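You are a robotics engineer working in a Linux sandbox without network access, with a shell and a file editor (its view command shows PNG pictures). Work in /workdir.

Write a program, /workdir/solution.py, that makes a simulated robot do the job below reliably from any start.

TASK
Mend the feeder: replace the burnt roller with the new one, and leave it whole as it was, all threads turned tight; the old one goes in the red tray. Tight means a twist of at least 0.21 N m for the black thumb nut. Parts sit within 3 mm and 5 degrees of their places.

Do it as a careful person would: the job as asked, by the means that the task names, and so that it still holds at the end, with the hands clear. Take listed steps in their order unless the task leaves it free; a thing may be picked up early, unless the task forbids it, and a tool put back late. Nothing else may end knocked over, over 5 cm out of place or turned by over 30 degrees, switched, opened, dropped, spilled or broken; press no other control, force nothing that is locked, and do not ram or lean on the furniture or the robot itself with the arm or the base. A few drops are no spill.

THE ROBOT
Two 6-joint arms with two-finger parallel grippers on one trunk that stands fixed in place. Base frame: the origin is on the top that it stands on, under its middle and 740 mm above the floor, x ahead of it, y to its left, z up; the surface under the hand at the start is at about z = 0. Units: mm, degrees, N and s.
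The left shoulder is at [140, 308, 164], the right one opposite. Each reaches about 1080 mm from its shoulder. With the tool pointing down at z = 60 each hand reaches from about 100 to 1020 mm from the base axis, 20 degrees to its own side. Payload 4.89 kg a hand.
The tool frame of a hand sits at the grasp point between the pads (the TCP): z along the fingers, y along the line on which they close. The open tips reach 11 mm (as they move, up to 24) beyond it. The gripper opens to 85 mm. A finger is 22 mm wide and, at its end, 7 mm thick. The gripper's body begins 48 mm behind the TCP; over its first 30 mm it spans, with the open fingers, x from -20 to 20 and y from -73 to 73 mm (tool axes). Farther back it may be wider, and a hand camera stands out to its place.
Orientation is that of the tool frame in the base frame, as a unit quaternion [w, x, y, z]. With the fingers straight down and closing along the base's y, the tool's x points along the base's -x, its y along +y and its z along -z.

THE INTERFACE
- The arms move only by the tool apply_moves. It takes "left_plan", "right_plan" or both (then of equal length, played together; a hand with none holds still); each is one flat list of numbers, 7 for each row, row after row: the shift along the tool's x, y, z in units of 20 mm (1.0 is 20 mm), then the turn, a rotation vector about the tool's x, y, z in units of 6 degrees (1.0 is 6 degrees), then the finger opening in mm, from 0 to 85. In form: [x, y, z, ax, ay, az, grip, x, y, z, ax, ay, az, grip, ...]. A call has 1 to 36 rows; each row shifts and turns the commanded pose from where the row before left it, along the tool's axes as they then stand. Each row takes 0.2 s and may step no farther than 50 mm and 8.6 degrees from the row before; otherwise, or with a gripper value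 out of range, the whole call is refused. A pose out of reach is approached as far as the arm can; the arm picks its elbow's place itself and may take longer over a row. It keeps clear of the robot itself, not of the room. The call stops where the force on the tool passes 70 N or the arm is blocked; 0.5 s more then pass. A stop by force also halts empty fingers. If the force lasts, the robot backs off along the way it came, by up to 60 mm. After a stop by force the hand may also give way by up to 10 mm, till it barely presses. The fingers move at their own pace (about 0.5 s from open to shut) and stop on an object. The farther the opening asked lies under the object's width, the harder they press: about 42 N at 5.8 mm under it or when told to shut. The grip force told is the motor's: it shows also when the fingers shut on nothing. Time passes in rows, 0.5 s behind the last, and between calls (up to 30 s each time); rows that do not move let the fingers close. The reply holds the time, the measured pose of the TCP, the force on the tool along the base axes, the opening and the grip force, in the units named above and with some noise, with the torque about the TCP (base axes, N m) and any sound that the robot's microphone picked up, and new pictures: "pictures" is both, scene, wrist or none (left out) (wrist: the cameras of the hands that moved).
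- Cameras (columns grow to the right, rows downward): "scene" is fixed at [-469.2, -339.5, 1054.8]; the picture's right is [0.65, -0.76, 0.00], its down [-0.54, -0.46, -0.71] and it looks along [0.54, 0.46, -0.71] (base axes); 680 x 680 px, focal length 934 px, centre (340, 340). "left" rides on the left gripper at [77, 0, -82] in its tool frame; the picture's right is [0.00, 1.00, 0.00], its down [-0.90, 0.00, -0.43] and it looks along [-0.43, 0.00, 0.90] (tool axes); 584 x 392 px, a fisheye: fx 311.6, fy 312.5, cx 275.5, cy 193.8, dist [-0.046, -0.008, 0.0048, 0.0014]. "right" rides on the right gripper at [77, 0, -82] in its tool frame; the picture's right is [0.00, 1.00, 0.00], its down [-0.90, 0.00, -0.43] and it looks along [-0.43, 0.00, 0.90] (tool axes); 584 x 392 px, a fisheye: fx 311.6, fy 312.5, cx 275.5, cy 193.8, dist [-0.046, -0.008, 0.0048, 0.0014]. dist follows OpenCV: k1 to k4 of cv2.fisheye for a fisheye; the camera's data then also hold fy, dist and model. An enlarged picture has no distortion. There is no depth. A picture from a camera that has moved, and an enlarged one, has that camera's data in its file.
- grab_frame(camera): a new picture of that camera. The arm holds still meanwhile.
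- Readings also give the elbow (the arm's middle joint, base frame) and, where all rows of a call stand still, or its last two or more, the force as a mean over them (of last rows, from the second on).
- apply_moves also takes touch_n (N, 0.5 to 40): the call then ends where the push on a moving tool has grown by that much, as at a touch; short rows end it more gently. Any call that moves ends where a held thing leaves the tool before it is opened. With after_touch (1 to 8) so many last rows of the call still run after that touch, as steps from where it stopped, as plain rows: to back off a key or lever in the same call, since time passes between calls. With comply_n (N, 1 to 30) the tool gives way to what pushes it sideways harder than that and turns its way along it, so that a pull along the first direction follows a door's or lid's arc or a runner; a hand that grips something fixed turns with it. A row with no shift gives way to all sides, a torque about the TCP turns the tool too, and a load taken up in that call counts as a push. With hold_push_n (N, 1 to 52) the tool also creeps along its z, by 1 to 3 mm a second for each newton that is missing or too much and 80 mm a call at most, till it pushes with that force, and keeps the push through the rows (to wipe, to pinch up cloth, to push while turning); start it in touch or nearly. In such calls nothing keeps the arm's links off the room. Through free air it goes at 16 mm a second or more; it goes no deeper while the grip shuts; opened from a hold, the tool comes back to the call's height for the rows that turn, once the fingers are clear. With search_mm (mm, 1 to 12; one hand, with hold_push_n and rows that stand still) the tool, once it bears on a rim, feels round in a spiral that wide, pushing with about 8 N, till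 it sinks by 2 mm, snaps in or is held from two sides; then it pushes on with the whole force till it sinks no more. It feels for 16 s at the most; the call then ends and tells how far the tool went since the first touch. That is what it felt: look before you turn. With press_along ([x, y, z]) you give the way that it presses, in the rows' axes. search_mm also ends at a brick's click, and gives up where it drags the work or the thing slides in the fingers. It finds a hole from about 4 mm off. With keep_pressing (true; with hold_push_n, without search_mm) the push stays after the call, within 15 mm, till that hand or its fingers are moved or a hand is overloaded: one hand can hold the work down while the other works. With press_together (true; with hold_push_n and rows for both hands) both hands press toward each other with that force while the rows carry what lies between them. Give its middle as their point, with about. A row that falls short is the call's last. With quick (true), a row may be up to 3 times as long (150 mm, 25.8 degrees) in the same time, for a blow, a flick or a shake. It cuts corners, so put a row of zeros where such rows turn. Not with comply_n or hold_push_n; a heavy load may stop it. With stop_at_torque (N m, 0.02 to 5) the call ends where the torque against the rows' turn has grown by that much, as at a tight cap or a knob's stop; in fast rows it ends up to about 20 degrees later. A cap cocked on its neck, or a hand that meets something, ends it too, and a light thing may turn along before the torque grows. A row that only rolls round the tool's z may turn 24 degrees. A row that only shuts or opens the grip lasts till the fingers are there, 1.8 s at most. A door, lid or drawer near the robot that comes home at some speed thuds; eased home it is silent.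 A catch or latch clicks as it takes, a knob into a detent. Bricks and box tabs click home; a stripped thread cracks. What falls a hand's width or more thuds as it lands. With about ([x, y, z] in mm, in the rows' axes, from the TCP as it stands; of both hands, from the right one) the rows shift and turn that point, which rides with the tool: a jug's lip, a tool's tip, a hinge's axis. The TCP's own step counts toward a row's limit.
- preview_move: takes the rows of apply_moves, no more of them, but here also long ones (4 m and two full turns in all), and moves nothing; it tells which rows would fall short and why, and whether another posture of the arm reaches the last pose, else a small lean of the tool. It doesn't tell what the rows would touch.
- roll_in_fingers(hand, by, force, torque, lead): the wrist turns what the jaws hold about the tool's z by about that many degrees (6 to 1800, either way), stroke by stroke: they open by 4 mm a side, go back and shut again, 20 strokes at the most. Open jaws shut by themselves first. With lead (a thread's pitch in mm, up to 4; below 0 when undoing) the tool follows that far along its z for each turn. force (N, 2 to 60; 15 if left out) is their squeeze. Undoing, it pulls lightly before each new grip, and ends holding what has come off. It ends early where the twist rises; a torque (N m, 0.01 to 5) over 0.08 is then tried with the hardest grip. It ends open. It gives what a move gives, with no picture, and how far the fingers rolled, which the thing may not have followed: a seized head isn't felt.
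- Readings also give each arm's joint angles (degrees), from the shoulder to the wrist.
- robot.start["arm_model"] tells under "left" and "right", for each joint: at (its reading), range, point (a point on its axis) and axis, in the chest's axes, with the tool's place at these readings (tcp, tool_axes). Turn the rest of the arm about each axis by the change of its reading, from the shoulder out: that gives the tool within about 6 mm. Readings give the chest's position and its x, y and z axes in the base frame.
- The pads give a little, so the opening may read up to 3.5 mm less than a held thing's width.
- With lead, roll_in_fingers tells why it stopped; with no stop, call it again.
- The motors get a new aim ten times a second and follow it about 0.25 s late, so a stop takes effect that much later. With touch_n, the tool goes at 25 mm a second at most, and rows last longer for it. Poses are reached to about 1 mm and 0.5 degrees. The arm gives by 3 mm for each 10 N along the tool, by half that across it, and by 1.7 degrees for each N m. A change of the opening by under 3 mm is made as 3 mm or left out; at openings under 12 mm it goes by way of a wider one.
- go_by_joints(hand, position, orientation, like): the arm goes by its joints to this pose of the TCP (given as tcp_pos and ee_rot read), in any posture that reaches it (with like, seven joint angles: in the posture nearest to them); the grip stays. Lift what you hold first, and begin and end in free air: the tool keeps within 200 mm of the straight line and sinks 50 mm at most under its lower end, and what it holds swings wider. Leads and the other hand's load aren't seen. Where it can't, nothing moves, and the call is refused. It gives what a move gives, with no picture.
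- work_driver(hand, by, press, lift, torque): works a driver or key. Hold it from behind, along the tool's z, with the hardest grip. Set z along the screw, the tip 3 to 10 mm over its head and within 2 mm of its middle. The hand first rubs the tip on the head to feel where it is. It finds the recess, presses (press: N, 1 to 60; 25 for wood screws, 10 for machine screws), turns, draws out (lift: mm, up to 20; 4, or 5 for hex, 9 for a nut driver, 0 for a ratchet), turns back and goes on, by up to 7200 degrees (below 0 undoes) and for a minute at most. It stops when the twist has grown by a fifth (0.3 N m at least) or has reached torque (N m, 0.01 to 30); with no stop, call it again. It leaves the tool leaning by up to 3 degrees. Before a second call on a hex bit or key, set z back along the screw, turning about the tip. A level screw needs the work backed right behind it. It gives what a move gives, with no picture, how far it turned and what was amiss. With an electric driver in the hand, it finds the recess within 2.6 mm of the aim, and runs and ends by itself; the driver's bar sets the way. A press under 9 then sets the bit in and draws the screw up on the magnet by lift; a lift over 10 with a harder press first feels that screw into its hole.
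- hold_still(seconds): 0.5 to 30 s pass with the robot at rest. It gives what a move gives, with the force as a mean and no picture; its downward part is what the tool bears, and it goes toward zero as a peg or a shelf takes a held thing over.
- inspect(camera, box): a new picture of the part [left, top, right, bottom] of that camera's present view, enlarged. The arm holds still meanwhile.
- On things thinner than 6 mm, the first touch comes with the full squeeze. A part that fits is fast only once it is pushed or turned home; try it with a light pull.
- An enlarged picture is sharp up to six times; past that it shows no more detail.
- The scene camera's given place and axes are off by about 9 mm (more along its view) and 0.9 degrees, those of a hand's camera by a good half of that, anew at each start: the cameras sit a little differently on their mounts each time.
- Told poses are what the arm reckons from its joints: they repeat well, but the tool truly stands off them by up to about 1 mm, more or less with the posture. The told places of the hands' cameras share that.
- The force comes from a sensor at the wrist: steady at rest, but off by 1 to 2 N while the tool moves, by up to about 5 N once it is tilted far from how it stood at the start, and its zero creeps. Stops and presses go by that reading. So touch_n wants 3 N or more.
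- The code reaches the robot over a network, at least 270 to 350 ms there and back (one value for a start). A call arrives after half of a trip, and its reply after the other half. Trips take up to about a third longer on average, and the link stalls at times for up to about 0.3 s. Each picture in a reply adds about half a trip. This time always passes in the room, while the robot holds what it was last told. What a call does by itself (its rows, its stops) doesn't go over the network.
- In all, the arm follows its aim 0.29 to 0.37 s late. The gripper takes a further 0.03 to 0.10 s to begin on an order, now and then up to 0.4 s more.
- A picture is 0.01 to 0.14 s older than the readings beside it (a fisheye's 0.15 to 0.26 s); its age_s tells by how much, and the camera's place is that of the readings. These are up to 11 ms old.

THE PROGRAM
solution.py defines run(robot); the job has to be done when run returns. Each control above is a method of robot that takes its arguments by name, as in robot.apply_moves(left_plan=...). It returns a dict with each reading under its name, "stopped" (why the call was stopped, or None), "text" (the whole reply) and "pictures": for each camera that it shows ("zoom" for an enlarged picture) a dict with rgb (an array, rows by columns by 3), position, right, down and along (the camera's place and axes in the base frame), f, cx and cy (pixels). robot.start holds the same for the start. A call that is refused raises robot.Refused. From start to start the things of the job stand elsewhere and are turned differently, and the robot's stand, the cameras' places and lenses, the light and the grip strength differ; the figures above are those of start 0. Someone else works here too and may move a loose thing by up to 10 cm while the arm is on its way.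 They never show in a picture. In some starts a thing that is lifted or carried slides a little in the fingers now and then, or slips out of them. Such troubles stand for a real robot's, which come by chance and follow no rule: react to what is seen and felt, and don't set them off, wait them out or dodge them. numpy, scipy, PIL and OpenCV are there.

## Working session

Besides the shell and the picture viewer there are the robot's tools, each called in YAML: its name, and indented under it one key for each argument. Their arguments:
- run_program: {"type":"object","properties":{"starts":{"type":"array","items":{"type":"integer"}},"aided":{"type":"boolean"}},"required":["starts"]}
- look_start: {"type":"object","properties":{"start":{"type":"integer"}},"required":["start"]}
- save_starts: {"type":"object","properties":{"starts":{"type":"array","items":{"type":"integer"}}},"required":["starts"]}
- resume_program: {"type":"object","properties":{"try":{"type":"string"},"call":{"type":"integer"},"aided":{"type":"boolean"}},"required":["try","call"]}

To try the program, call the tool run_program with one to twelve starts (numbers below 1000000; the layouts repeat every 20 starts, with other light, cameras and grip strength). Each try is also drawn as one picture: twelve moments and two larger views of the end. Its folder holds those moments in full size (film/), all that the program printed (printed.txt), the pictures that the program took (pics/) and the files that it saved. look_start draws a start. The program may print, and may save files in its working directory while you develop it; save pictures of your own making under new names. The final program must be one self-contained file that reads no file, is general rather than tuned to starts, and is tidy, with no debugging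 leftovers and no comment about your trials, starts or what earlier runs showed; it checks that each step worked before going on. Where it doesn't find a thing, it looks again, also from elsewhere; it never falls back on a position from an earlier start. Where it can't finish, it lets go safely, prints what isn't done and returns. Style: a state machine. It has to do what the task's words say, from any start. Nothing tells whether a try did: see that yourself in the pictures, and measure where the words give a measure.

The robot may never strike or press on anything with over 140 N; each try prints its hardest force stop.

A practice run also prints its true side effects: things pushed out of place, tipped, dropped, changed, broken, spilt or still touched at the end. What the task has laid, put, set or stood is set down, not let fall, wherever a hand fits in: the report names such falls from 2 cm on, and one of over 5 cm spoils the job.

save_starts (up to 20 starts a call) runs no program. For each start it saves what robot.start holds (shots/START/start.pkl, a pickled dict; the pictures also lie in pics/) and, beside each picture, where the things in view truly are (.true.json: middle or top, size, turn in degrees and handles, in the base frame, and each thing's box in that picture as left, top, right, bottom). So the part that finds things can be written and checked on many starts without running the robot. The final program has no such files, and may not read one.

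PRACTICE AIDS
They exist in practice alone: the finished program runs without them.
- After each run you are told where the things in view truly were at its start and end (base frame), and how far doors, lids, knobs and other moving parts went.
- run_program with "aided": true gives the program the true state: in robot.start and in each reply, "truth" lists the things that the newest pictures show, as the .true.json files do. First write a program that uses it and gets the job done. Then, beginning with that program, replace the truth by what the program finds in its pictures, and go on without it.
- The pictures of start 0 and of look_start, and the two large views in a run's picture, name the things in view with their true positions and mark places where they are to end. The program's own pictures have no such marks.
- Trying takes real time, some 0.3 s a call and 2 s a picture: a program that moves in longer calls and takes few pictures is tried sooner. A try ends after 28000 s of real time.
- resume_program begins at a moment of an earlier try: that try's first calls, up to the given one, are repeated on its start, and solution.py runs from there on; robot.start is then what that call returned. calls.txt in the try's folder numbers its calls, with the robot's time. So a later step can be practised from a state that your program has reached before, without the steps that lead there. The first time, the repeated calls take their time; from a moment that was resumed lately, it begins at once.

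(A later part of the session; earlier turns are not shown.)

```bash
cd /workdir && cat src/3_vision.py
```

```text
# -------------------------------------------------------------------- vision

TABLE_TINT = np.array([-0.15, -0.10])    # log(red / green) and log(blue / green) of the table top


def ramp(values, zero, one):
    return np.clip((values - zero) / (one - zero), 0, 1)


class Lens:
    """What has been learnt about one camera: its colour cast and how it sits on its mount."""

    def __init__(self):
        self.gains = None
        self.mount = np.eye(4)

    def balance(self, rgb):
        """Takes the colour cast from the green table top, which fills much of a wide view."""
        log = np.log(cv2.GaussianBlur(rgb, (0, 0), 2).astype(np.float32) + 4)
        tint = log[..., ::2] - log[..., 1:2]
        green = (tint.sum(2) < -0.12) & (tint.max(2) < 0.03) & (log[..., 1] > 3.7)
        if green.mean() > 0.03:
            red, blue = np.exp(TABLE_TINT - np.median(tint[green], 0))
            self.gains = np.float32([red, 1, blue])


class View:
    """A picture together with the place of its camera and of the fingers in it."""

    def __init__(self, picture, lens, tool=None, gap=85.0):
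        self.lens, self.tool, self.gap = lens, tool, gap
        self.raw = picture["rgb"]
        self.height, self.width = self.raw.shape[:2]
        self.focal = np.array([picture["f"], picture.get("fy", picture["f"])], float)
        self.centre = np.array([picture["cx"], picture["cy"]], float) - 0.5
        self.bend = picture.get("dist")
        self.told = shift(*picture["position"])
        axes = np.array([picture[k] for k in ("right", "down", "along")], float).T
        self.told[:3, :3] = Rotation.from_matrix(axes).as_matrix()
        if lens.gains is None:
            lens.balance(self.raw)
        self.cache = {}

    @property
    def pose(self):
        return self.told @ self.lens.mount

    def moved(self, tool):
        """The same camera, with no picture of its own, for another pose of the tool."""
        view = copy.copy(self)
        view.told, view.tool = tool @ inverse(self.tool) @ self.told, tool
        return view

    def flat(self, points):
        """Points as an ideal pinhole camera of focal length 1 sees them."""
        local = apply(inverse(self.pose), points)
        return local[..., :2] / np.maximum(local[..., 2:], 1e-3)

    def pixels(self, points):
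        flat = self.flat(points)
        if self.bend is not None:
            radius = np.linalg.norm(flat, axis=-1, keepdims=True) + 1e-9
            flat = flat * self.bent(np.arctan(radius)) / radius
        return flat * self.focal + self.centre

    def bent(self, angle):
        return angle * np.polyval([*self.bend[::-1], 1], angle ** 2)

    def on_level(self, pixels, z):
        """Where the rays through these pixels meet the level z; far off if they never do."""
        flat = (np.asarray(pixels, float) - self.centre) / self.focal
        if self.bend is not None:
            radius = np.linalg.norm(flat, axis=-1, keepdims=True) + 1e-9
            angles = np.linspace(0, 1.4, 300)
            flat = flat * np.tan(np.interp(radius, self.bent(angles), angles)) / radius
        rays = np.concatenate([flat, np.ones_like(flat[..., :1])], -1) @ self.pose[:3, :3].T
        eye = self.pose[:3, 3]
        return eye + rays * ((z - eye[2]) / np.minimum(rays[..., 2:], -1e-3))

    def within(self, pixels, border=2):
        x, y = pixels[..., 0], pixels[..., 1]
        inside = (x > border) & (y > border) & (x < self.width - 1 - border) & (y < self.height - 1 - border)
        if self.bend is not None:
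            inside &= np.linalg.norm((pixels - self.centre) / self.focal, axis=-1) < 0.93
        return inside

    def scale(self, point):
        """Pixels per mm at that point."""
        return self.focal[0] / np.linalg.norm(np.asarray(point) - self.pose[:3, 3])

    def sample(self, image, pixels):
        pixels = np.clip(pixels, -1e4, 1e4).astype(np.float32)
        return cv2.remap(image, pixels[..., 0], pixels[..., 1], cv2.INTER_LINEAR,
                         borderMode=cv2.BORDER_REPLICATE)

    def fingers(self):
        return [] if self.tool is None else [apply(self.tool, s) for s in finger_solids(self.gap)]

    def in_front(self, solids):
        """The parts of these convex solids that lie before the camera."""
        for solid in solids:
            depth = apply(inverse(self.pose), solid)[:, 2] - 10
            front = depth > 0
            if front.any():
                share = (depth[front, None] / (depth[front, None] - depth[~front]))[..., None]
                cuts = solid[front, None] * (1 - share) + solid[~front] * share
                yield np.vstack([solid[front], cuts.reshape(-1, 3)])

    def cover(self, solids):
        """The pixels that these convex solids would cover."""
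        mask = np.zeros((self.height, self.width), np.uint8)
        for solid in self.in_front(solids):
            corners = solid[hull_of(self.flat(solid))[0]]
            rim = np.linspace(corners, np.roll(corners, -1, 0), 16, endpoint=False, axis=1)
            cv2.fillPoly(mask, [np.int32(np.clip(self.pixels(rim.reshape(-1, 3)), -3e4, 3e4) * 8)], 1, shift=3)
        return mask > 0

    def clear(self):
        """The pixels that show the room rather than the fingers or the lens's rim."""
        if "clear" not in self.cache:
            grid = np.stack(np.meshgrid(np.arange(self.width), np.arange(self.height)), -1)
            self.cache["clear"] = self.within(grid, 0) & ~self.cover(self.fingers())
        return self.cache["clear"]

    def rgb(self):
        if "rgb" not in self.cache:
            gains = 1 if self.lens.gains is None else self.lens.gains
            self.cache["rgb"] = cv2.GaussianBlur(self.raw.astype(np.float32) * gains, (0, 0), 1.0)
        return self.cache["rgb"]

    def colour(self, name):
        """From 0 to 1 for each pixel: how well it fits the named colour."""
        if name not in self.cache:
            hue, purity, light = cv2.split(cv2.cvtColor(self.rgb(), cv2.COLOR_RGB2HSV))
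            purity = purity * light / (light + 6)

            def near(middle, half, least):
                off = np.abs(wrap(hue - middle))
                return ramp(off, half * 1.2 + 1, half * 0.8 - 1) * ramp(purity, least * 0.7, least * 1.3)

            green = near(135, 50, 0.07) * ramp(purity, 0.5, 0.4)
            usual = np.median(light[green > 0.5]) if (green > 0.5).mean() > 0.01 else np.percentile(light, 70)
            makers = {
                "green": lambda: green,
                "orange": lambda: near(20, 11, 0.30) * ramp(light / usual, 0.35, 0.55),
                "tan": lambda: near(31, 13, 0.25),
                "brown": lambda: near(20, 25, 0.16) * ramp(light / usual, 1.0, 0.8),
                "brass": lambda: near(46, 17, 0.42),
                "blue": lambda: near(210, 22, 0.35),
                "red": lambda: near(358, 12, 0.28),
                "black": lambda: ramp(light / usual, 0.72, 0.45) * ramp(purity * light / usual, 0.2, 0.12)
                * (1 - green * ramp(light / usual, 0.2, 0.35)),
                "grey": lambda: (1 - green) * ramp(purity, 0.36, 0.24) * ramp(light / usual, 0.3, 0.5),
                "white": lambda: (1 - green) * ramp(purity, 0.25, 0.17) * ramp(light / usual, 0.8, 1.0),
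            }
            self.cache[name] = np.float32(makers[name]())
        return self.cache[name]


def hull_of(flat):
    """The corners of the convex hull, in order, and the outward normals of its sides."""
    order = cv2.convexHull(np.float32(flat), returnPoints=False)[:, 0]
    sides = np.roll(flat[order], -1, 0) - flat[order]
    normals = np.c_[sides[:, 1], -sides[:, 0]] / (np.linalg.norm(sides, axis=1, keepdims=True) + 1e-12)
    if normals[0] @ (flat[order].mean(0) - flat[order[0]]) > 0:
        normals = -normals
    return order, normals


def outline(view, kind, pose, blockers):
    """Points on a thing's visible rims, their outward normals in the picture, and which lie on holes."""
    solids, count = kind.at(pose), len(kind.solids)
    rims = solids + [apply(pose, hole) for hole in kind.holes]
    shapes = [view.flat(solid) for solid in [*rims, *view.in_front(blockers)]]
    hulls = [hull_of(flat) for flat in shapes]
    step = 4 / view.focal[0]
    points, sides, owners = [], [], []
    for index, rim in enumerate(rims):
        order, normals = hulls[index]
        ring = np.append(order, order[0])
        along = np.append(0, np.cumsum(np.linalg.norm(np.diff(shapes[index][ring], axis=0), axis=1)))
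        marks = np.arange(min(step, along[-1]) / 2, along[-1], max(step, along[-1] / 400))
        side = np.searchsorted(along, marks) - 1
        share = ((marks - along[side]) / (along[side + 1] - along[side]))[:, None]
        points.append(rim[ring[side]] * (1 - share) + rim[ring[side + 1]] * share)
        sides.append(rim[ring[side + 1]] - rim[ring[side]])
        owners.append(np.c_[np.full(len(side), index), normals[side]])
    points, sides, owners = np.vstack(points), np.vstack(sides), np.vstack(owners)
    flat, pixels, on_hole = view.flat(points), view.pixels(points), owners[:, 0] >= count
    keep = view.within(pixels, 5)
    for index, (order, normals) in enumerate(hulls):
        outside = (flat @ normals.T - (shapes[index][order] * normals).sum(1)).max(1)
        if index < count:
            keep &= (owners[:, 0] == index) | on_hole | (outside > 0.02 * step)
        elif index >= len(rims):
            keep &= outside > 1.2 * step
    tangent = view.pixels(points + 0.1 * sides / np.linalg.norm(sides, axis=1, keepdims=True)) - pixels
    normals = np.c_[tangent[:, 1], -tangent[:, 0]] / (np.linalg.norm(tangent, axis=1, keepdims=True) + 1e-12)
    normals *= np.sign((normals * owners[:, 1:]).sum(1, keepdims=True))
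    return points[keep], normals[keep], on_hole[keep]


def find_edges(view, colour, drab, pixels, normals, reach):
    """How far along each normal the colour ends, in pixels, and how clearly (0 to 1)."""
    offsets = np.arange(-math.ceil(reach) - 4, math.ceil(reach) + 5.0)
    probes = pixels[:, None] + offsets[:, None] * normals[:, None]
    member, rgb = view.sample(view.colour(colour), probes), view.sample(view.rgb(), probes)
    ends = np.maximum(member[:, :-8], member[:, 1:-7]) - np.minimum(member[:, 8:], member[:, 7:-1])
    ends = np.clip(ends, drab[:, None], 1)
    slope = np.linalg.norm(rgb[:, 2:] - rgb[:, :-2], axis=2)
    score = ends * np.sqrt(slope[:, 3:-3]) * np.exp(-0.5 * (offsets[4:-4] / reach) ** 2)
    row, best = np.arange(len(pixels)), score.argmax(1)
    peak = best + 3
    for _ in range(2):
        peak = peak + np.stack([slope[row, peak + k] for k in (-1, 0, 1)]).argmax(0) - 1
    before, top, after = (slope[row, peak + k] for k in (-1, 0, 1))
    fine = np.clip(0.5 * (before - after) / np.minimum(before - 2 * top + after, -1e-6), -0.5, 0.5)
    return offsets[peak + 1] + fine, ramp(ends[row, best], 0.1, 0.45) * ramp(top, 2.5, 7)


def fit(kind, pose, views, doubt, reaches, blockers=(), mount_doubt=(0,) * 6):
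    """Lays a thing's outline on the pictures; returns its pose and the share of the rim that agrees.

    doubt tells how far the pose may be off in its own six axes, and reaches how far from the
    outline each round looks for edges. With mount_doubt, the camera's seat is corrected as well.
    """
    lens = views[0].lens
    sigma = np.array([*doubt, *mount_doubt], float)
    free = np.flatnonzero(sigma)
    first_mount, state, support = lens.mount, np.zeros(12), 0.0

    def misses(trial):
        lens.mount = nudged(first_mount, trial[6:])
        placed = nudged(pose, trial[:6])
        return np.concatenate([((view.pixels(apply(placed, points)) - found) * normals).sum(1) / scale
                               for view, points, normals, found, scale, _ in rims])

    for reach in reaches:
        placed, rims = nudged(pose, state[:6]), []
        for view in views:
            points, normals, on_hole = outline(view, kind, placed, view.fingers() + list(blockers))
            if len(points) > 8:
                pixels, scale = view.pixels(points), view.scale(placed[:3, 3])
                off, clarity = find_edges(view, kind.colour, np.where(on_hole, 1, kind.drab),
                                          pixels, normals, max(2, reach * scale))
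                rims.append((view, apply(inverse(placed), points), normals,
                             pixels + off[:, None] * normals, scale, clarity))
        if not rims:
            return placed, 0.0
        clarity = np.concatenate([rim[5] for rim in rims])
        grain = np.concatenate([np.full(len(rim[5]), max(reach * 0.35, 0.7 / rim[4])) for rim in rims])
        miss = misses(state)
        slopes = np.stack([(misses(state + 0.01 * np.eye(12)[k]) - miss) / 0.01 for k in free], 1)
        step = np.zeros(len(free))
        for _ in range(6):
            weight = 0.2 * clarity / grain ** 2 / (1 + ((miss + slopes @ step) / grain) ** 2 / 2) ** 2
            step = -np.linalg.solve(slopes.T @ (slopes * weight[:, None]) + np.diag(sigma[free] ** -2),
                                    slopes.T @ (weight * miss) + state[free] / sigma[free] ** 2)
        state[free] += step
        support = float(np.mean((np.abs(misses(state)) < 2 * grain) & (clarity > 0.3)))
    return nudged(pose, state[:6]), support


def fit_standing(kind, pose, view, blockers, doubt=10.0):
    """Fits a thing that rests at a known height, so that only its place and its turn are open."""
    reaches = [reach for reach in (12, 9, 6, 4, 2.5) if reach <= doubt] + [1.5, 1, 0.7]
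    sigma = (doubt, doubt, 0, 0, 0, 10 if kind.period else 0)
    seeds = (0, -15, 15) if kind is NUT else (0,)
    return max((fit(kind, pose @ turn(z=seed), [view], sigma, reaches, blockers) for seed in seeds),
               key=lambda result: result[1])


def find(kind, view, blockers, level=0.0):
    """Every place where a thing of this kind seems to stand in a wide view, as (score, pose)."""
    seen = view.clear() & ~view.cover(blockers)
    mask = cv2.morphologyEx(np.uint8((view.colour(kind.colour) > 0.5) & seen), cv2.MORPH_CLOSE, np.ones((3, 3)))
    for contour in cv2.findContours(mask, cv2.RETR_EXTERNAL, cv2.CHAIN_APPROX_NONE)[0]:
        if cv2.contourArea(contour) < 20:
            continue
        blob = cv2.drawContours(np.zeros_like(mask), [contour], 0, 1, cv2.FILLED) > 0
        ground = view.on_level(contour[:, 0], level + 0.6 * kind.height)
        (x, y), (length, width), angle = cv2.minAreaRect(np.float32(ground[:, :2]))
        pose = shift(x, y, level) @ turn(z=angle if length >= width else angle + 90)
        if math.hypot(x, y) < 1100 and 0.3 < blob.sum() / (view.cover(kind.at(pose)).sum() + 1) < 1.8:
            pose, support = fit_standing(kind, pose, view, blockers, 12)
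            shape = view.cover(kind.at(pose))
            around = (cv2.dilate(np.uint8(shape), np.ones((15, 15))) > 0) & ~shape & seen
            on_table = 1 if level else ramp(view.colour("green")[around].sum() / (around.sum() + 1), 0.15, 0.5)
            yield support * on_table * (shape & blob).sum() / (shape | blob).sum(), pose


def find_leaflet(views, feeder):
    """Tries the leaflet's face at every place behind the feeder; None if it fits nowhere."""
    def face(across, up):
        return np.array([(x, -96.5 + 0.457 * s, max(0.0, 0.889 * s)) for x in across for s in up])

    inner = np.vstack([face(range(-195, 196, 65), (12, 100, 200)), face((-195, 195), (50, 150))])
    outer = np.vstack([face(range(-195, 196, 65), (-30,)), face((-228, 228), (12, 50, 100, 150))])
    places = apply(feeder, [(u, v, 0) for u in range(-400, 401, 12) for v in range(150, 560, 12)])
    best = (0.4 * len(inner), None)
    for yaw in heading(feeder) + np.arange(-60, 61, 4):
        score = np.zeros(len(places))
        for view in views:
            sheet = np.float32(view.clear()) * (view.colour("white") - view.colour("green"))
            sheet = cv2.copyMakeBorder(sheet[1:-1, 1:-1], 1, 1, 1, 1, cv2.BORDER_CONSTANT)
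            for sign, points in ((1, inner), (-1, outer)):
                pixels = view.pixels(places[:, None] + apply(turn(z=yaw), points))
                score += sign * view.sample(sheet, pixels).sum(1)
        if score.max() > best[0]:
            best = (score.max(), shift(*places[score.argmax()]) @ turn(z=yaw))
    return best[1]


class Table:
    """A map of where bare table top has been seen."""

    CELL = 10.0
    CORNER = np.array([-500.0, -1200.0])

    def __init__(self):
        x, y = np.meshgrid(np.arange(170), np.arange(240), indexing="ij")
        self.cells = np.dstack([x * self.CELL + self.CORNER[0], y * self.CELL + self.CORNER[1], 0 * x])
        self.bare = np.zeros(x.shape, bool)

    def read(self, view, blockers=()):
        """Which cells the view shows, and which of them are green."""
        pixels = view.pixels(self.cells)
        shown = view.sample(np.float32(view.clear() & ~view.cover(blockers)), pixels) > 0.99
        shown &= view.within(pixels) & (np.linalg.norm(view.flat(self.cells), axis=-1) < 1.8)
        return shown, shown & (view.sample(cv2.GaussianBlur(view.colour("green"), (0, 0), 1.5), pixels) > 0.5)

    def add(self, view):
        self.bare |= self.read(view)[1]

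    def room_at(self, points):
        """How far the bare top reaches round each point."""
        tidy = cv2.medianBlur(np.uint8(self.bare), 3)
        room = cv2.distanceTransform(np.pad(tidy[1:-1, 1:-1], 1), cv2.DIST_L2, 5) * self.CELL
        index = np.int32(np.round((np.asarray(points)[..., :2] - self.CORNER) / self.CELL))
        return room[np.clip(index[..., 0], 0, room.shape[0] - 1), np.clip(index[..., 1], 0, room.shape[1] - 1)]
```

```bash
cd /workdir && cat src/4_room.py src/5_hand.py
```

```text
# ----------------------------------------------------------------- clearance
# The moving hand is a set of balls (x, y, z, radius); what it must not meet are Obstacles.

Obstacle = namedtuple("Obstacle", "back half round")
Posture = namedtuple("Posture", "swing roll housing upper_arm forearm wrist")

ROLL_LIMIT = 168.0
UPPER_ARM, FOREARM = 425.0, 392.2


def crate(pose, xs, ys, zs, is_round=False):
    low, high = np.array([xs, ys, zs], float).T
    return Obstacle(inverse(pose @ shift(*(low + high) / 2)), (high - low) / 2, is_round)


def rod(a, b, radius):
    along = np.subtract(b, a, dtype=float)
    pose = shift(*a) @ turn(z=math.degrees(math.atan2(along[1], along[0])))
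    pose = pose @ turn(y=math.degrees(math.atan2(math.hypot(*along[:2]), along[2])))
    return crate(pose, (-radius, radius), (-radius, radius), (0, np.linalg.norm(along)), True)


TRUNK = [rod((0, 0, 0), (0, 0, 78), 56), crate(np.eye(4), (-100, 76), (-32, 32), (70, 100)),
         rod((0, 0, 100), (-100, 0, 620), 22), rod((-100, 0, 620), (-100, 0, 1100), 28)]


def obstacles_of(thing):
    kind, pose = thing.kind, thing.pose
    if kind is TRAY:
        return ([crate(pose, xs, (-50, 50), (0, 35)) for xs in ((-65, -60), (60, 65))]
                + [crate(pose, (-65, 65), ys, (0, 35)) for ys in ((-50, -45), (45, 50))])
    if kind is LEAFLET:
        return [crate(pose @ shift(y=-105) @ turn(x=-27), (-225, 225), (0, 200), (-10, 310))]
    solids = kind.solids if kind is FEEDER else [np.vstack(kind.solids)]
    return [crate(pose, *zip(solid.min(0), solid.max(0)), is_round=kind.period < 180) for solid in solids]


def distances(balls, obstacles):
    """For each ball, the distance from its surface to the nearest obstacle."""
    back, half, is_round = (np.array(column) for column in zip(*obstacles))
    local = np.abs(balls[:, :3] @ back[:, :3, :3].transpose(0, 2, 1) + back[:, None, :3, 3])
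    local[is_round, :, :2] = np.linalg.norm(local[is_round, :, :2], axis=2, keepdims=True) * [1, 0]
    over = local - half[:, None]
    return (np.linalg.norm(np.maximum(over, 0), axis=2) + np.minimum(over.max(2), 0)).min(0) - balls[:, 3]


def carried(pose, balls):
    return np.c_[apply(pose, balls[:, :3]), balls[:, 3]]


def beads(a, b, radius, count):
    return np.c_[np.linspace(a, b, count), np.full(count, radius)]


def hand_balls(gap):
    """The gripper with its camera, in the tool's frame; all but the finger tips with some margin."""
    tip = tip_reach(gap)
    balls = [(82, 0, -94, 26), (55, 0, -112, 18), (-50, 0, -102, 30), (0, 0, -105, 45),
             (0, 0, -140, 46), (0, 0, -175, 48), (0, 0, -210, 48)]
    for side in (-1, 1):
        balls += [(x, side * (gap / 2 + 4), tip - z, 4.5) for x in (-7, 7) for z in (4.5, 14, 26)]
        balls += [(0, side * (gap / 2 + 8), tip - z, 8) for z in (13, 26)]
        balls += [(0, side * (gap / 2 + 16), tip - 50, 19), (0, side * 18, -70, 24),
                  (0, side * 50, -66, 24), (0, side * 48, -90, 24)]
    return np.array(balls, float)


def load_balls(kind):
    radius = kind.width / 2
    end = kind.length / 2 - radius
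    return np.vstack([beads((-end, 0, z), (end, 0, z), radius + 2, 9 if kind.long else 1)
                      for z in (0.35 * kind.height, 0.65 * kind.height)])


def base_of(side):
    return shift(60, 420 * side)


def swing_to(side, wrist):
    """The heading of the arm on this side (1 left, -1 right) when its wrist is at that point."""
    x, y = wrist[:2] - base_of(side)[:2, 3]
    return math.atan2(y, x) + side * math.asin(min(1.0, 133.5 / math.hypot(x, y)))


def upright_tool(side, place, roll):
    """The tool pointing down at a place, with the arm's last joint at this angle."""
    return shift(*place[:3, 3]) @ turn(z=math.degrees(swing_to(side, place[:3, 3])) + 180 - roll) @ DOWN


def posture(side, tool):
    """How the arm stands for a pose of its tool; None if it cannot reach it."""
    shoulder, axis = apply(base_of(side), (0, 0, 164)), tool[:3, 2]
    wrist = tool[:3, 3] - 242 * axis
    if math.hypot(*(wrist - shoulder)[:2]) < 150:
        return None
    swing = swing_to(side, wrist)
    ahead = np.array([math.cos(swing), math.sin(swing), 0])
    inward = side * np.array([ahead[1], -ahead[0], 0])
    back = side * np.cross(axis, inward)
    back /= np.linalg.norm(back)
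    knuckle = wrist + 99.7 * back
    out, up = (knuckle - shoulder) @ ahead, (knuckle - shoulder)[2]
    span = math.hypot(out, up)
    roll = math.degrees(math.atan2(np.cross(back, tool[:3, 0]) @ axis, back @ tool[:3, 0]))
    if not 122 < span < UPPER_ARM + FOREARM - 15 or abs(swing) > 2.9 or abs(roll) > ROLL_LIMIT + 4:
        return None
    rise = math.atan2(up, out) + math.acos((UPPER_ARM ** 2 + span ** 2 - FOREARM ** 2) / (2 * UPPER_ARM * span))
    elbow = shoulder + UPPER_ARM * (math.cos(rise) * ahead + [0, 0, math.sin(rise)])
    return Posture(math.degrees(swing), roll, (shoulder - 60 * inward, shoulder + 205 * inward),
                   (shoulder + 138 * inward, elbow + 138 * inward),
                   (elbow + 7 * inward, knuckle - 126.5 * inward), (knuckle, wrist))


def own_obstacles(side, stance):
    """The parts of an arm that its own hand could meet."""
    foot = base_of(side)[:3, 3]
    return [rod(foot, foot + (0, 0, 110), 76), rod(*stance.housing, 62), rod(*stance.upper_arm, 52)]


def arm_balls(stance):
    return np.vstack([beads(*stance.upper_arm, 62, 6)[1:], beads(*stance.forearm, 55, 6),
                      beads(stance.forearm[1], stance.wrist[0], 55, 3), beads(*stance.wrist, 55, 2)])


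def sweep(side, start, goal, bulge):
    """Poses that swing round the arm's base, rather than cut across it, and unwind the wrist."""
    def polar(pose):
        stance, local = posture(side, pose), inverse(base_of(side)) @ pose
        azimuth = stance.swing + wrap(math.degrees(math.atan2(local[1, 3], local[0, 3])) - stance.swing)
        local = turn(z=-azimuth) @ local
        lean = np.cross((0, 0, -1), local[:3, 2])
        lean *= (180 - lean_of(local)) / (np.linalg.norm(lean) + 1e-9)
        yaw = heading(turn(*-lean) @ local)
        return np.array([azimuth, local[0, 3], local[2, 3], *lean[:2],
                         180 - stance.roll + wrap(yaw - 180 + stance.roll)])

    def poses(count):
        for share in np.arange(1, count + 1) / count:
            azimuth, radius, z, lean_x, lean_y, yaw = first + share * (last - first)
            radius += bulge * math.sin(share * math.pi)
            yield base_of(side) @ turn(z=azimuth) @ shift(radius, 0, z) @ turn(lean_x, lean_y) @ turn(z=yaw) @ DOWN

    first, last = polar(start), polar(goal)
    fine = [start, *poses(24)]
    widest = np.max([differences(a, b) for a, b in zip(fine, fine[1:])], axis=0)
    return list(poses(max(1, math.ceil(24 * max(widest / (30, 7.8))))))


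# ------------------------------------------------------------------ the hand

class Setback(Exception):
    """A step did not go as meant; the job may still be saved."""


class Hand:
    """One arm with its gripper and camera.

    Rows are steps from the commanded pose, which no reading tells, so aim keeps track of it.
    """

    def __init__(self, robot, name, things):
        self.robot, self.name, self.things = robot, name, things
        self.side = 1 if name == "left" else -1
        self.other = None
        self.load, self.grip = None, None    # the thing held, and its pose in the tool's frame
        self.lens = Lens()
        self.read(robot.start)
        self.aim, self.opening = self.pose, min(self.gap, 85.0)
        self.camera = View(robot.start["pictures"][name], self.lens, self.pose)

    def read(self, reply):
        w, x, y, z = reply[f"{self.name}_ee_rot"]
        self.pose = shift(*reply[f"{self.name}_tcp_pos"])
        self.pose[:3, :3] = Rotation.from_quat([x, y, z, w]).as_matrix()
        self.force = np.array(reply.get(f"{self.name}_mean force") or reply[f"{self.name}_force"], float)
        self.twist = reply[f"{self.name}_torque"][2]
        self.gap = reply[f"{self.name}_finger_gap"]
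        self.text = reply["text"]

    # Moving

    def plan(self, poses, openings):
        steps = [step_between(a, b) for a, b in zip([self.aim, *poses], poses)]
        rows = [[*np.round(step / (20, 20, 20, 6, 6, 6), 6), opening] for step, opening in zip(steps, openings)]
        return {f"{self.name}_plan": [float(value) for row in rows for value in row]}

    def play(self, poses, openings=None, **limits):
        """Goes through the poses, one to a row; tells whether a touch or a twist ended it early."""
        openings = openings or [self.opening] * len(poses)
        for first in range(0, len(poses), 36):
            path = [self.aim, *poses[first:first + 36]]
            reply = self.robot.apply_moves(**self.plan(path[1:], openings[first:first + 36]), **limits)
            self.read(reply)
            self.aim, self.opening = path[-1], openings[first:first + 36][-1]
            unloaded = shift(*-self.force * (0.15, 0.15, 0.3)) @ self.pose
            if reply["stopped"]:
                fine = [nudged(a, step_between(a, b) * share)
                        for a, b in zip(path, path[1:]) for share in np.linspace(0, 1, 12)]
                self.aim = min(fine, key=lambda pose: differences(pose, unloaded).sum())
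            astray = differences(self.aim, unloaded).max() > 7
            if astray:
                self.aim = unloaded
            if self.load and self.gap < self.load.kind.width - 4:
                raise Setback(f"the {self.load.kind.name} slipped out of the fingers")
            if astray or (reply["stopped"] and not limits):
                raise Setback(f"the {self.name} arm did not get there: {reply['stopped'] or 'it fell short'}")
            if reply["stopped"]:
                return True
        return False

    def move(self, goal, stride=20.0, **limits):
        return self.play(line(self.aim, goal, stride), **limits)

    def settle(self, goal):
        """Trims the pose in free air until the readings agree with it."""
        for _ in range(3):
            if differences(self.pose, goal).max() < 0.25:
                return
            self.aim = nudged(self.aim, 0.6 * step_between(self.aim, self.pose))
            self.move(goal)

    def set_opening(self, opening):
        self.play([self.aim], [min(opening, 85.0)])

    def ease(self):
        """Takes the push off whatever the tool bears on."""
        self.move(at_height(self.aim, self.pose[2, 3] - 0.2))

    def let_go(self, opening):
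        if self.load:
            self.load.pose = self.pose @ self.grip
        self.load = None
        self.set_opening(opening)

    # Keeping clear

    def surroundings(self, skip=()):
        """Everything but this arm, its load, and the things in skip."""
        obstacles = list(TRUNK)
        for thing in self.things:
            if thing.pose is not None and thing.place in (Place.TABLE, Place.TRAY) and thing not in skip:
                obstacles += obstacles_of(thing)
        stance = posture(self.other.side, self.other.aim)
        if stance:
            obstacles += own_obstacles(self.other.side, stance)
            obstacles += [rod(*stance.forearm, 65), rod(stance.forearm[1], stance.wrist[0], 65),
                          rod(*apply(self.other.aim, [(0, 0, 25), (0, 0, -300)]), 110)]
        return obstacles

    def clearance(self, tool, obstacles, gap=None):
        """How much room the arm, the hand and its load have in this pose; below 0 they have none."""
        stance = posture(self.side, tool)
        balls = carried(tool, hand_balls(gap or self.gap))
        if stance is None or (balls[:, 2] - balls[:, 3]).min() < 0:
            return -math.inf
        if self.load:
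            balls = np.vstack([balls, carried(tool @ self.grip, load_balls(self.load.kind))])
        return min(distances(balls, obstacles + own_obstacles(self.side, stance)).min(),
                   distances(arm_balls(stance), obstacles).min())

    def can_reach(self, poses):
        """Asks the robot, which knows its own body best."""
        poses = poses[::-math.ceil(len(poses) / 36)][::-1]
        reply = self.robot.preview_move(**self.plan(poses, [self.opening] * len(poses)))
        return "every row is in reach" in reply["text"]

    def routes(self, goal):
        """Ways to a pose that keep clear of everything, the lowest first."""
        obstacles = self.surroundings()
        margin = np.clip(min(self.clearance(pose, obstacles) for pose in (self.aim, goal)) - 3, -8, 10)

        def clear(poses):
            return all(self.clearance(pose, obstacles) >= margin for pose in poses)

        for height in (0, 150, 190, 250, 320, 400):
            up, over = (at_height(pose, max(height, pose[2, 3])) for pose in (self.aim, goal))
            rise, fall = line(self.aim, up), line(over, goal)
            if not clear([over, *rise, *fall]):
                return
            for bulge in (0, 70, -70, 150) if height > 150 else (0,):
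                if clear(across := sweep(self.side, up, over, bulge)):
                    yield rise + across + fall

    def travel(self, goal, beyond=()):
        """Goes to a pose from which those beyond can be reached; False if there is no way."""
        for _, poses in zip(range(3), self.routes(goal)):
            if self.can_reach(poses + list(beyond)):
                self.play(poses)
                return True
        return False

    def ranked(self, tools, gap=None, skip=()):
        """Those of the poses that are clear, also from above, the roomiest and nearest first."""
        obstacles, now, merits = self.surroundings(skip), posture(self.side, self.aim), []
        for tool in tools:
            room = min(self.clearance(pose, obstacles, gap) for pose in (tool, hover(tool, 45), hover(tool)))
            if room > 0 and abs(roll := posture(self.side, tool).roll) < ROLL_LIMIT - 8:
                merits.append((min(room, 20) - 0.04 * abs(roll - (now.roll if now else 0)), tool))
        return [tool for _, tool in sorted(merits, key=lambda merit: -merit[0])]

    def go_above(self, tools, height=90.0):
        """Hovers over the first of the poses that the arm can get to, and returns it; else None."""
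        for tool in tools[:5]:
            if self.travel(hover(tool, height), line(hover(tool, height), tool)):
                return tool
        return None

    # Looking

    def look(self):
        picture = self.robot.grab_frame(camera=self.name)["pictures"][self.name]
        return View(picture, self.lens, self.pose, self.gap)

    def zoom(self, solids, margin=12.0):
        """An enlarged picture of the part of the present view that holds these solids."""
        camera, points = self.camera.moved(self.pose), np.vstack(solids)
        pixels = camera.pixels(points)
        low, high = pixels.min(0), pixels.max(0)
        half = np.clip((high - low).max() / 2 + margin * camera.scale(points.mean(0)), 35, 190)
        middle = np.clip((low + high) / 2, half, np.array([camera.width, camera.height]) - half)
        box = [int(value) for value in (*(middle - half), *(middle + half))]
        picture = self.robot.inspect(camera=self.name, box=box)["pictures"]["zoom"]
        return View(picture, self.lens, self.pose, self.gap)


def hover(tool, height=90.0):
    """The pose from which the tool comes in: along its axis, and straight down at the last."""
    return raised(tool, min(height, 20)) @ shift(z=min(0, 20 - height))
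```

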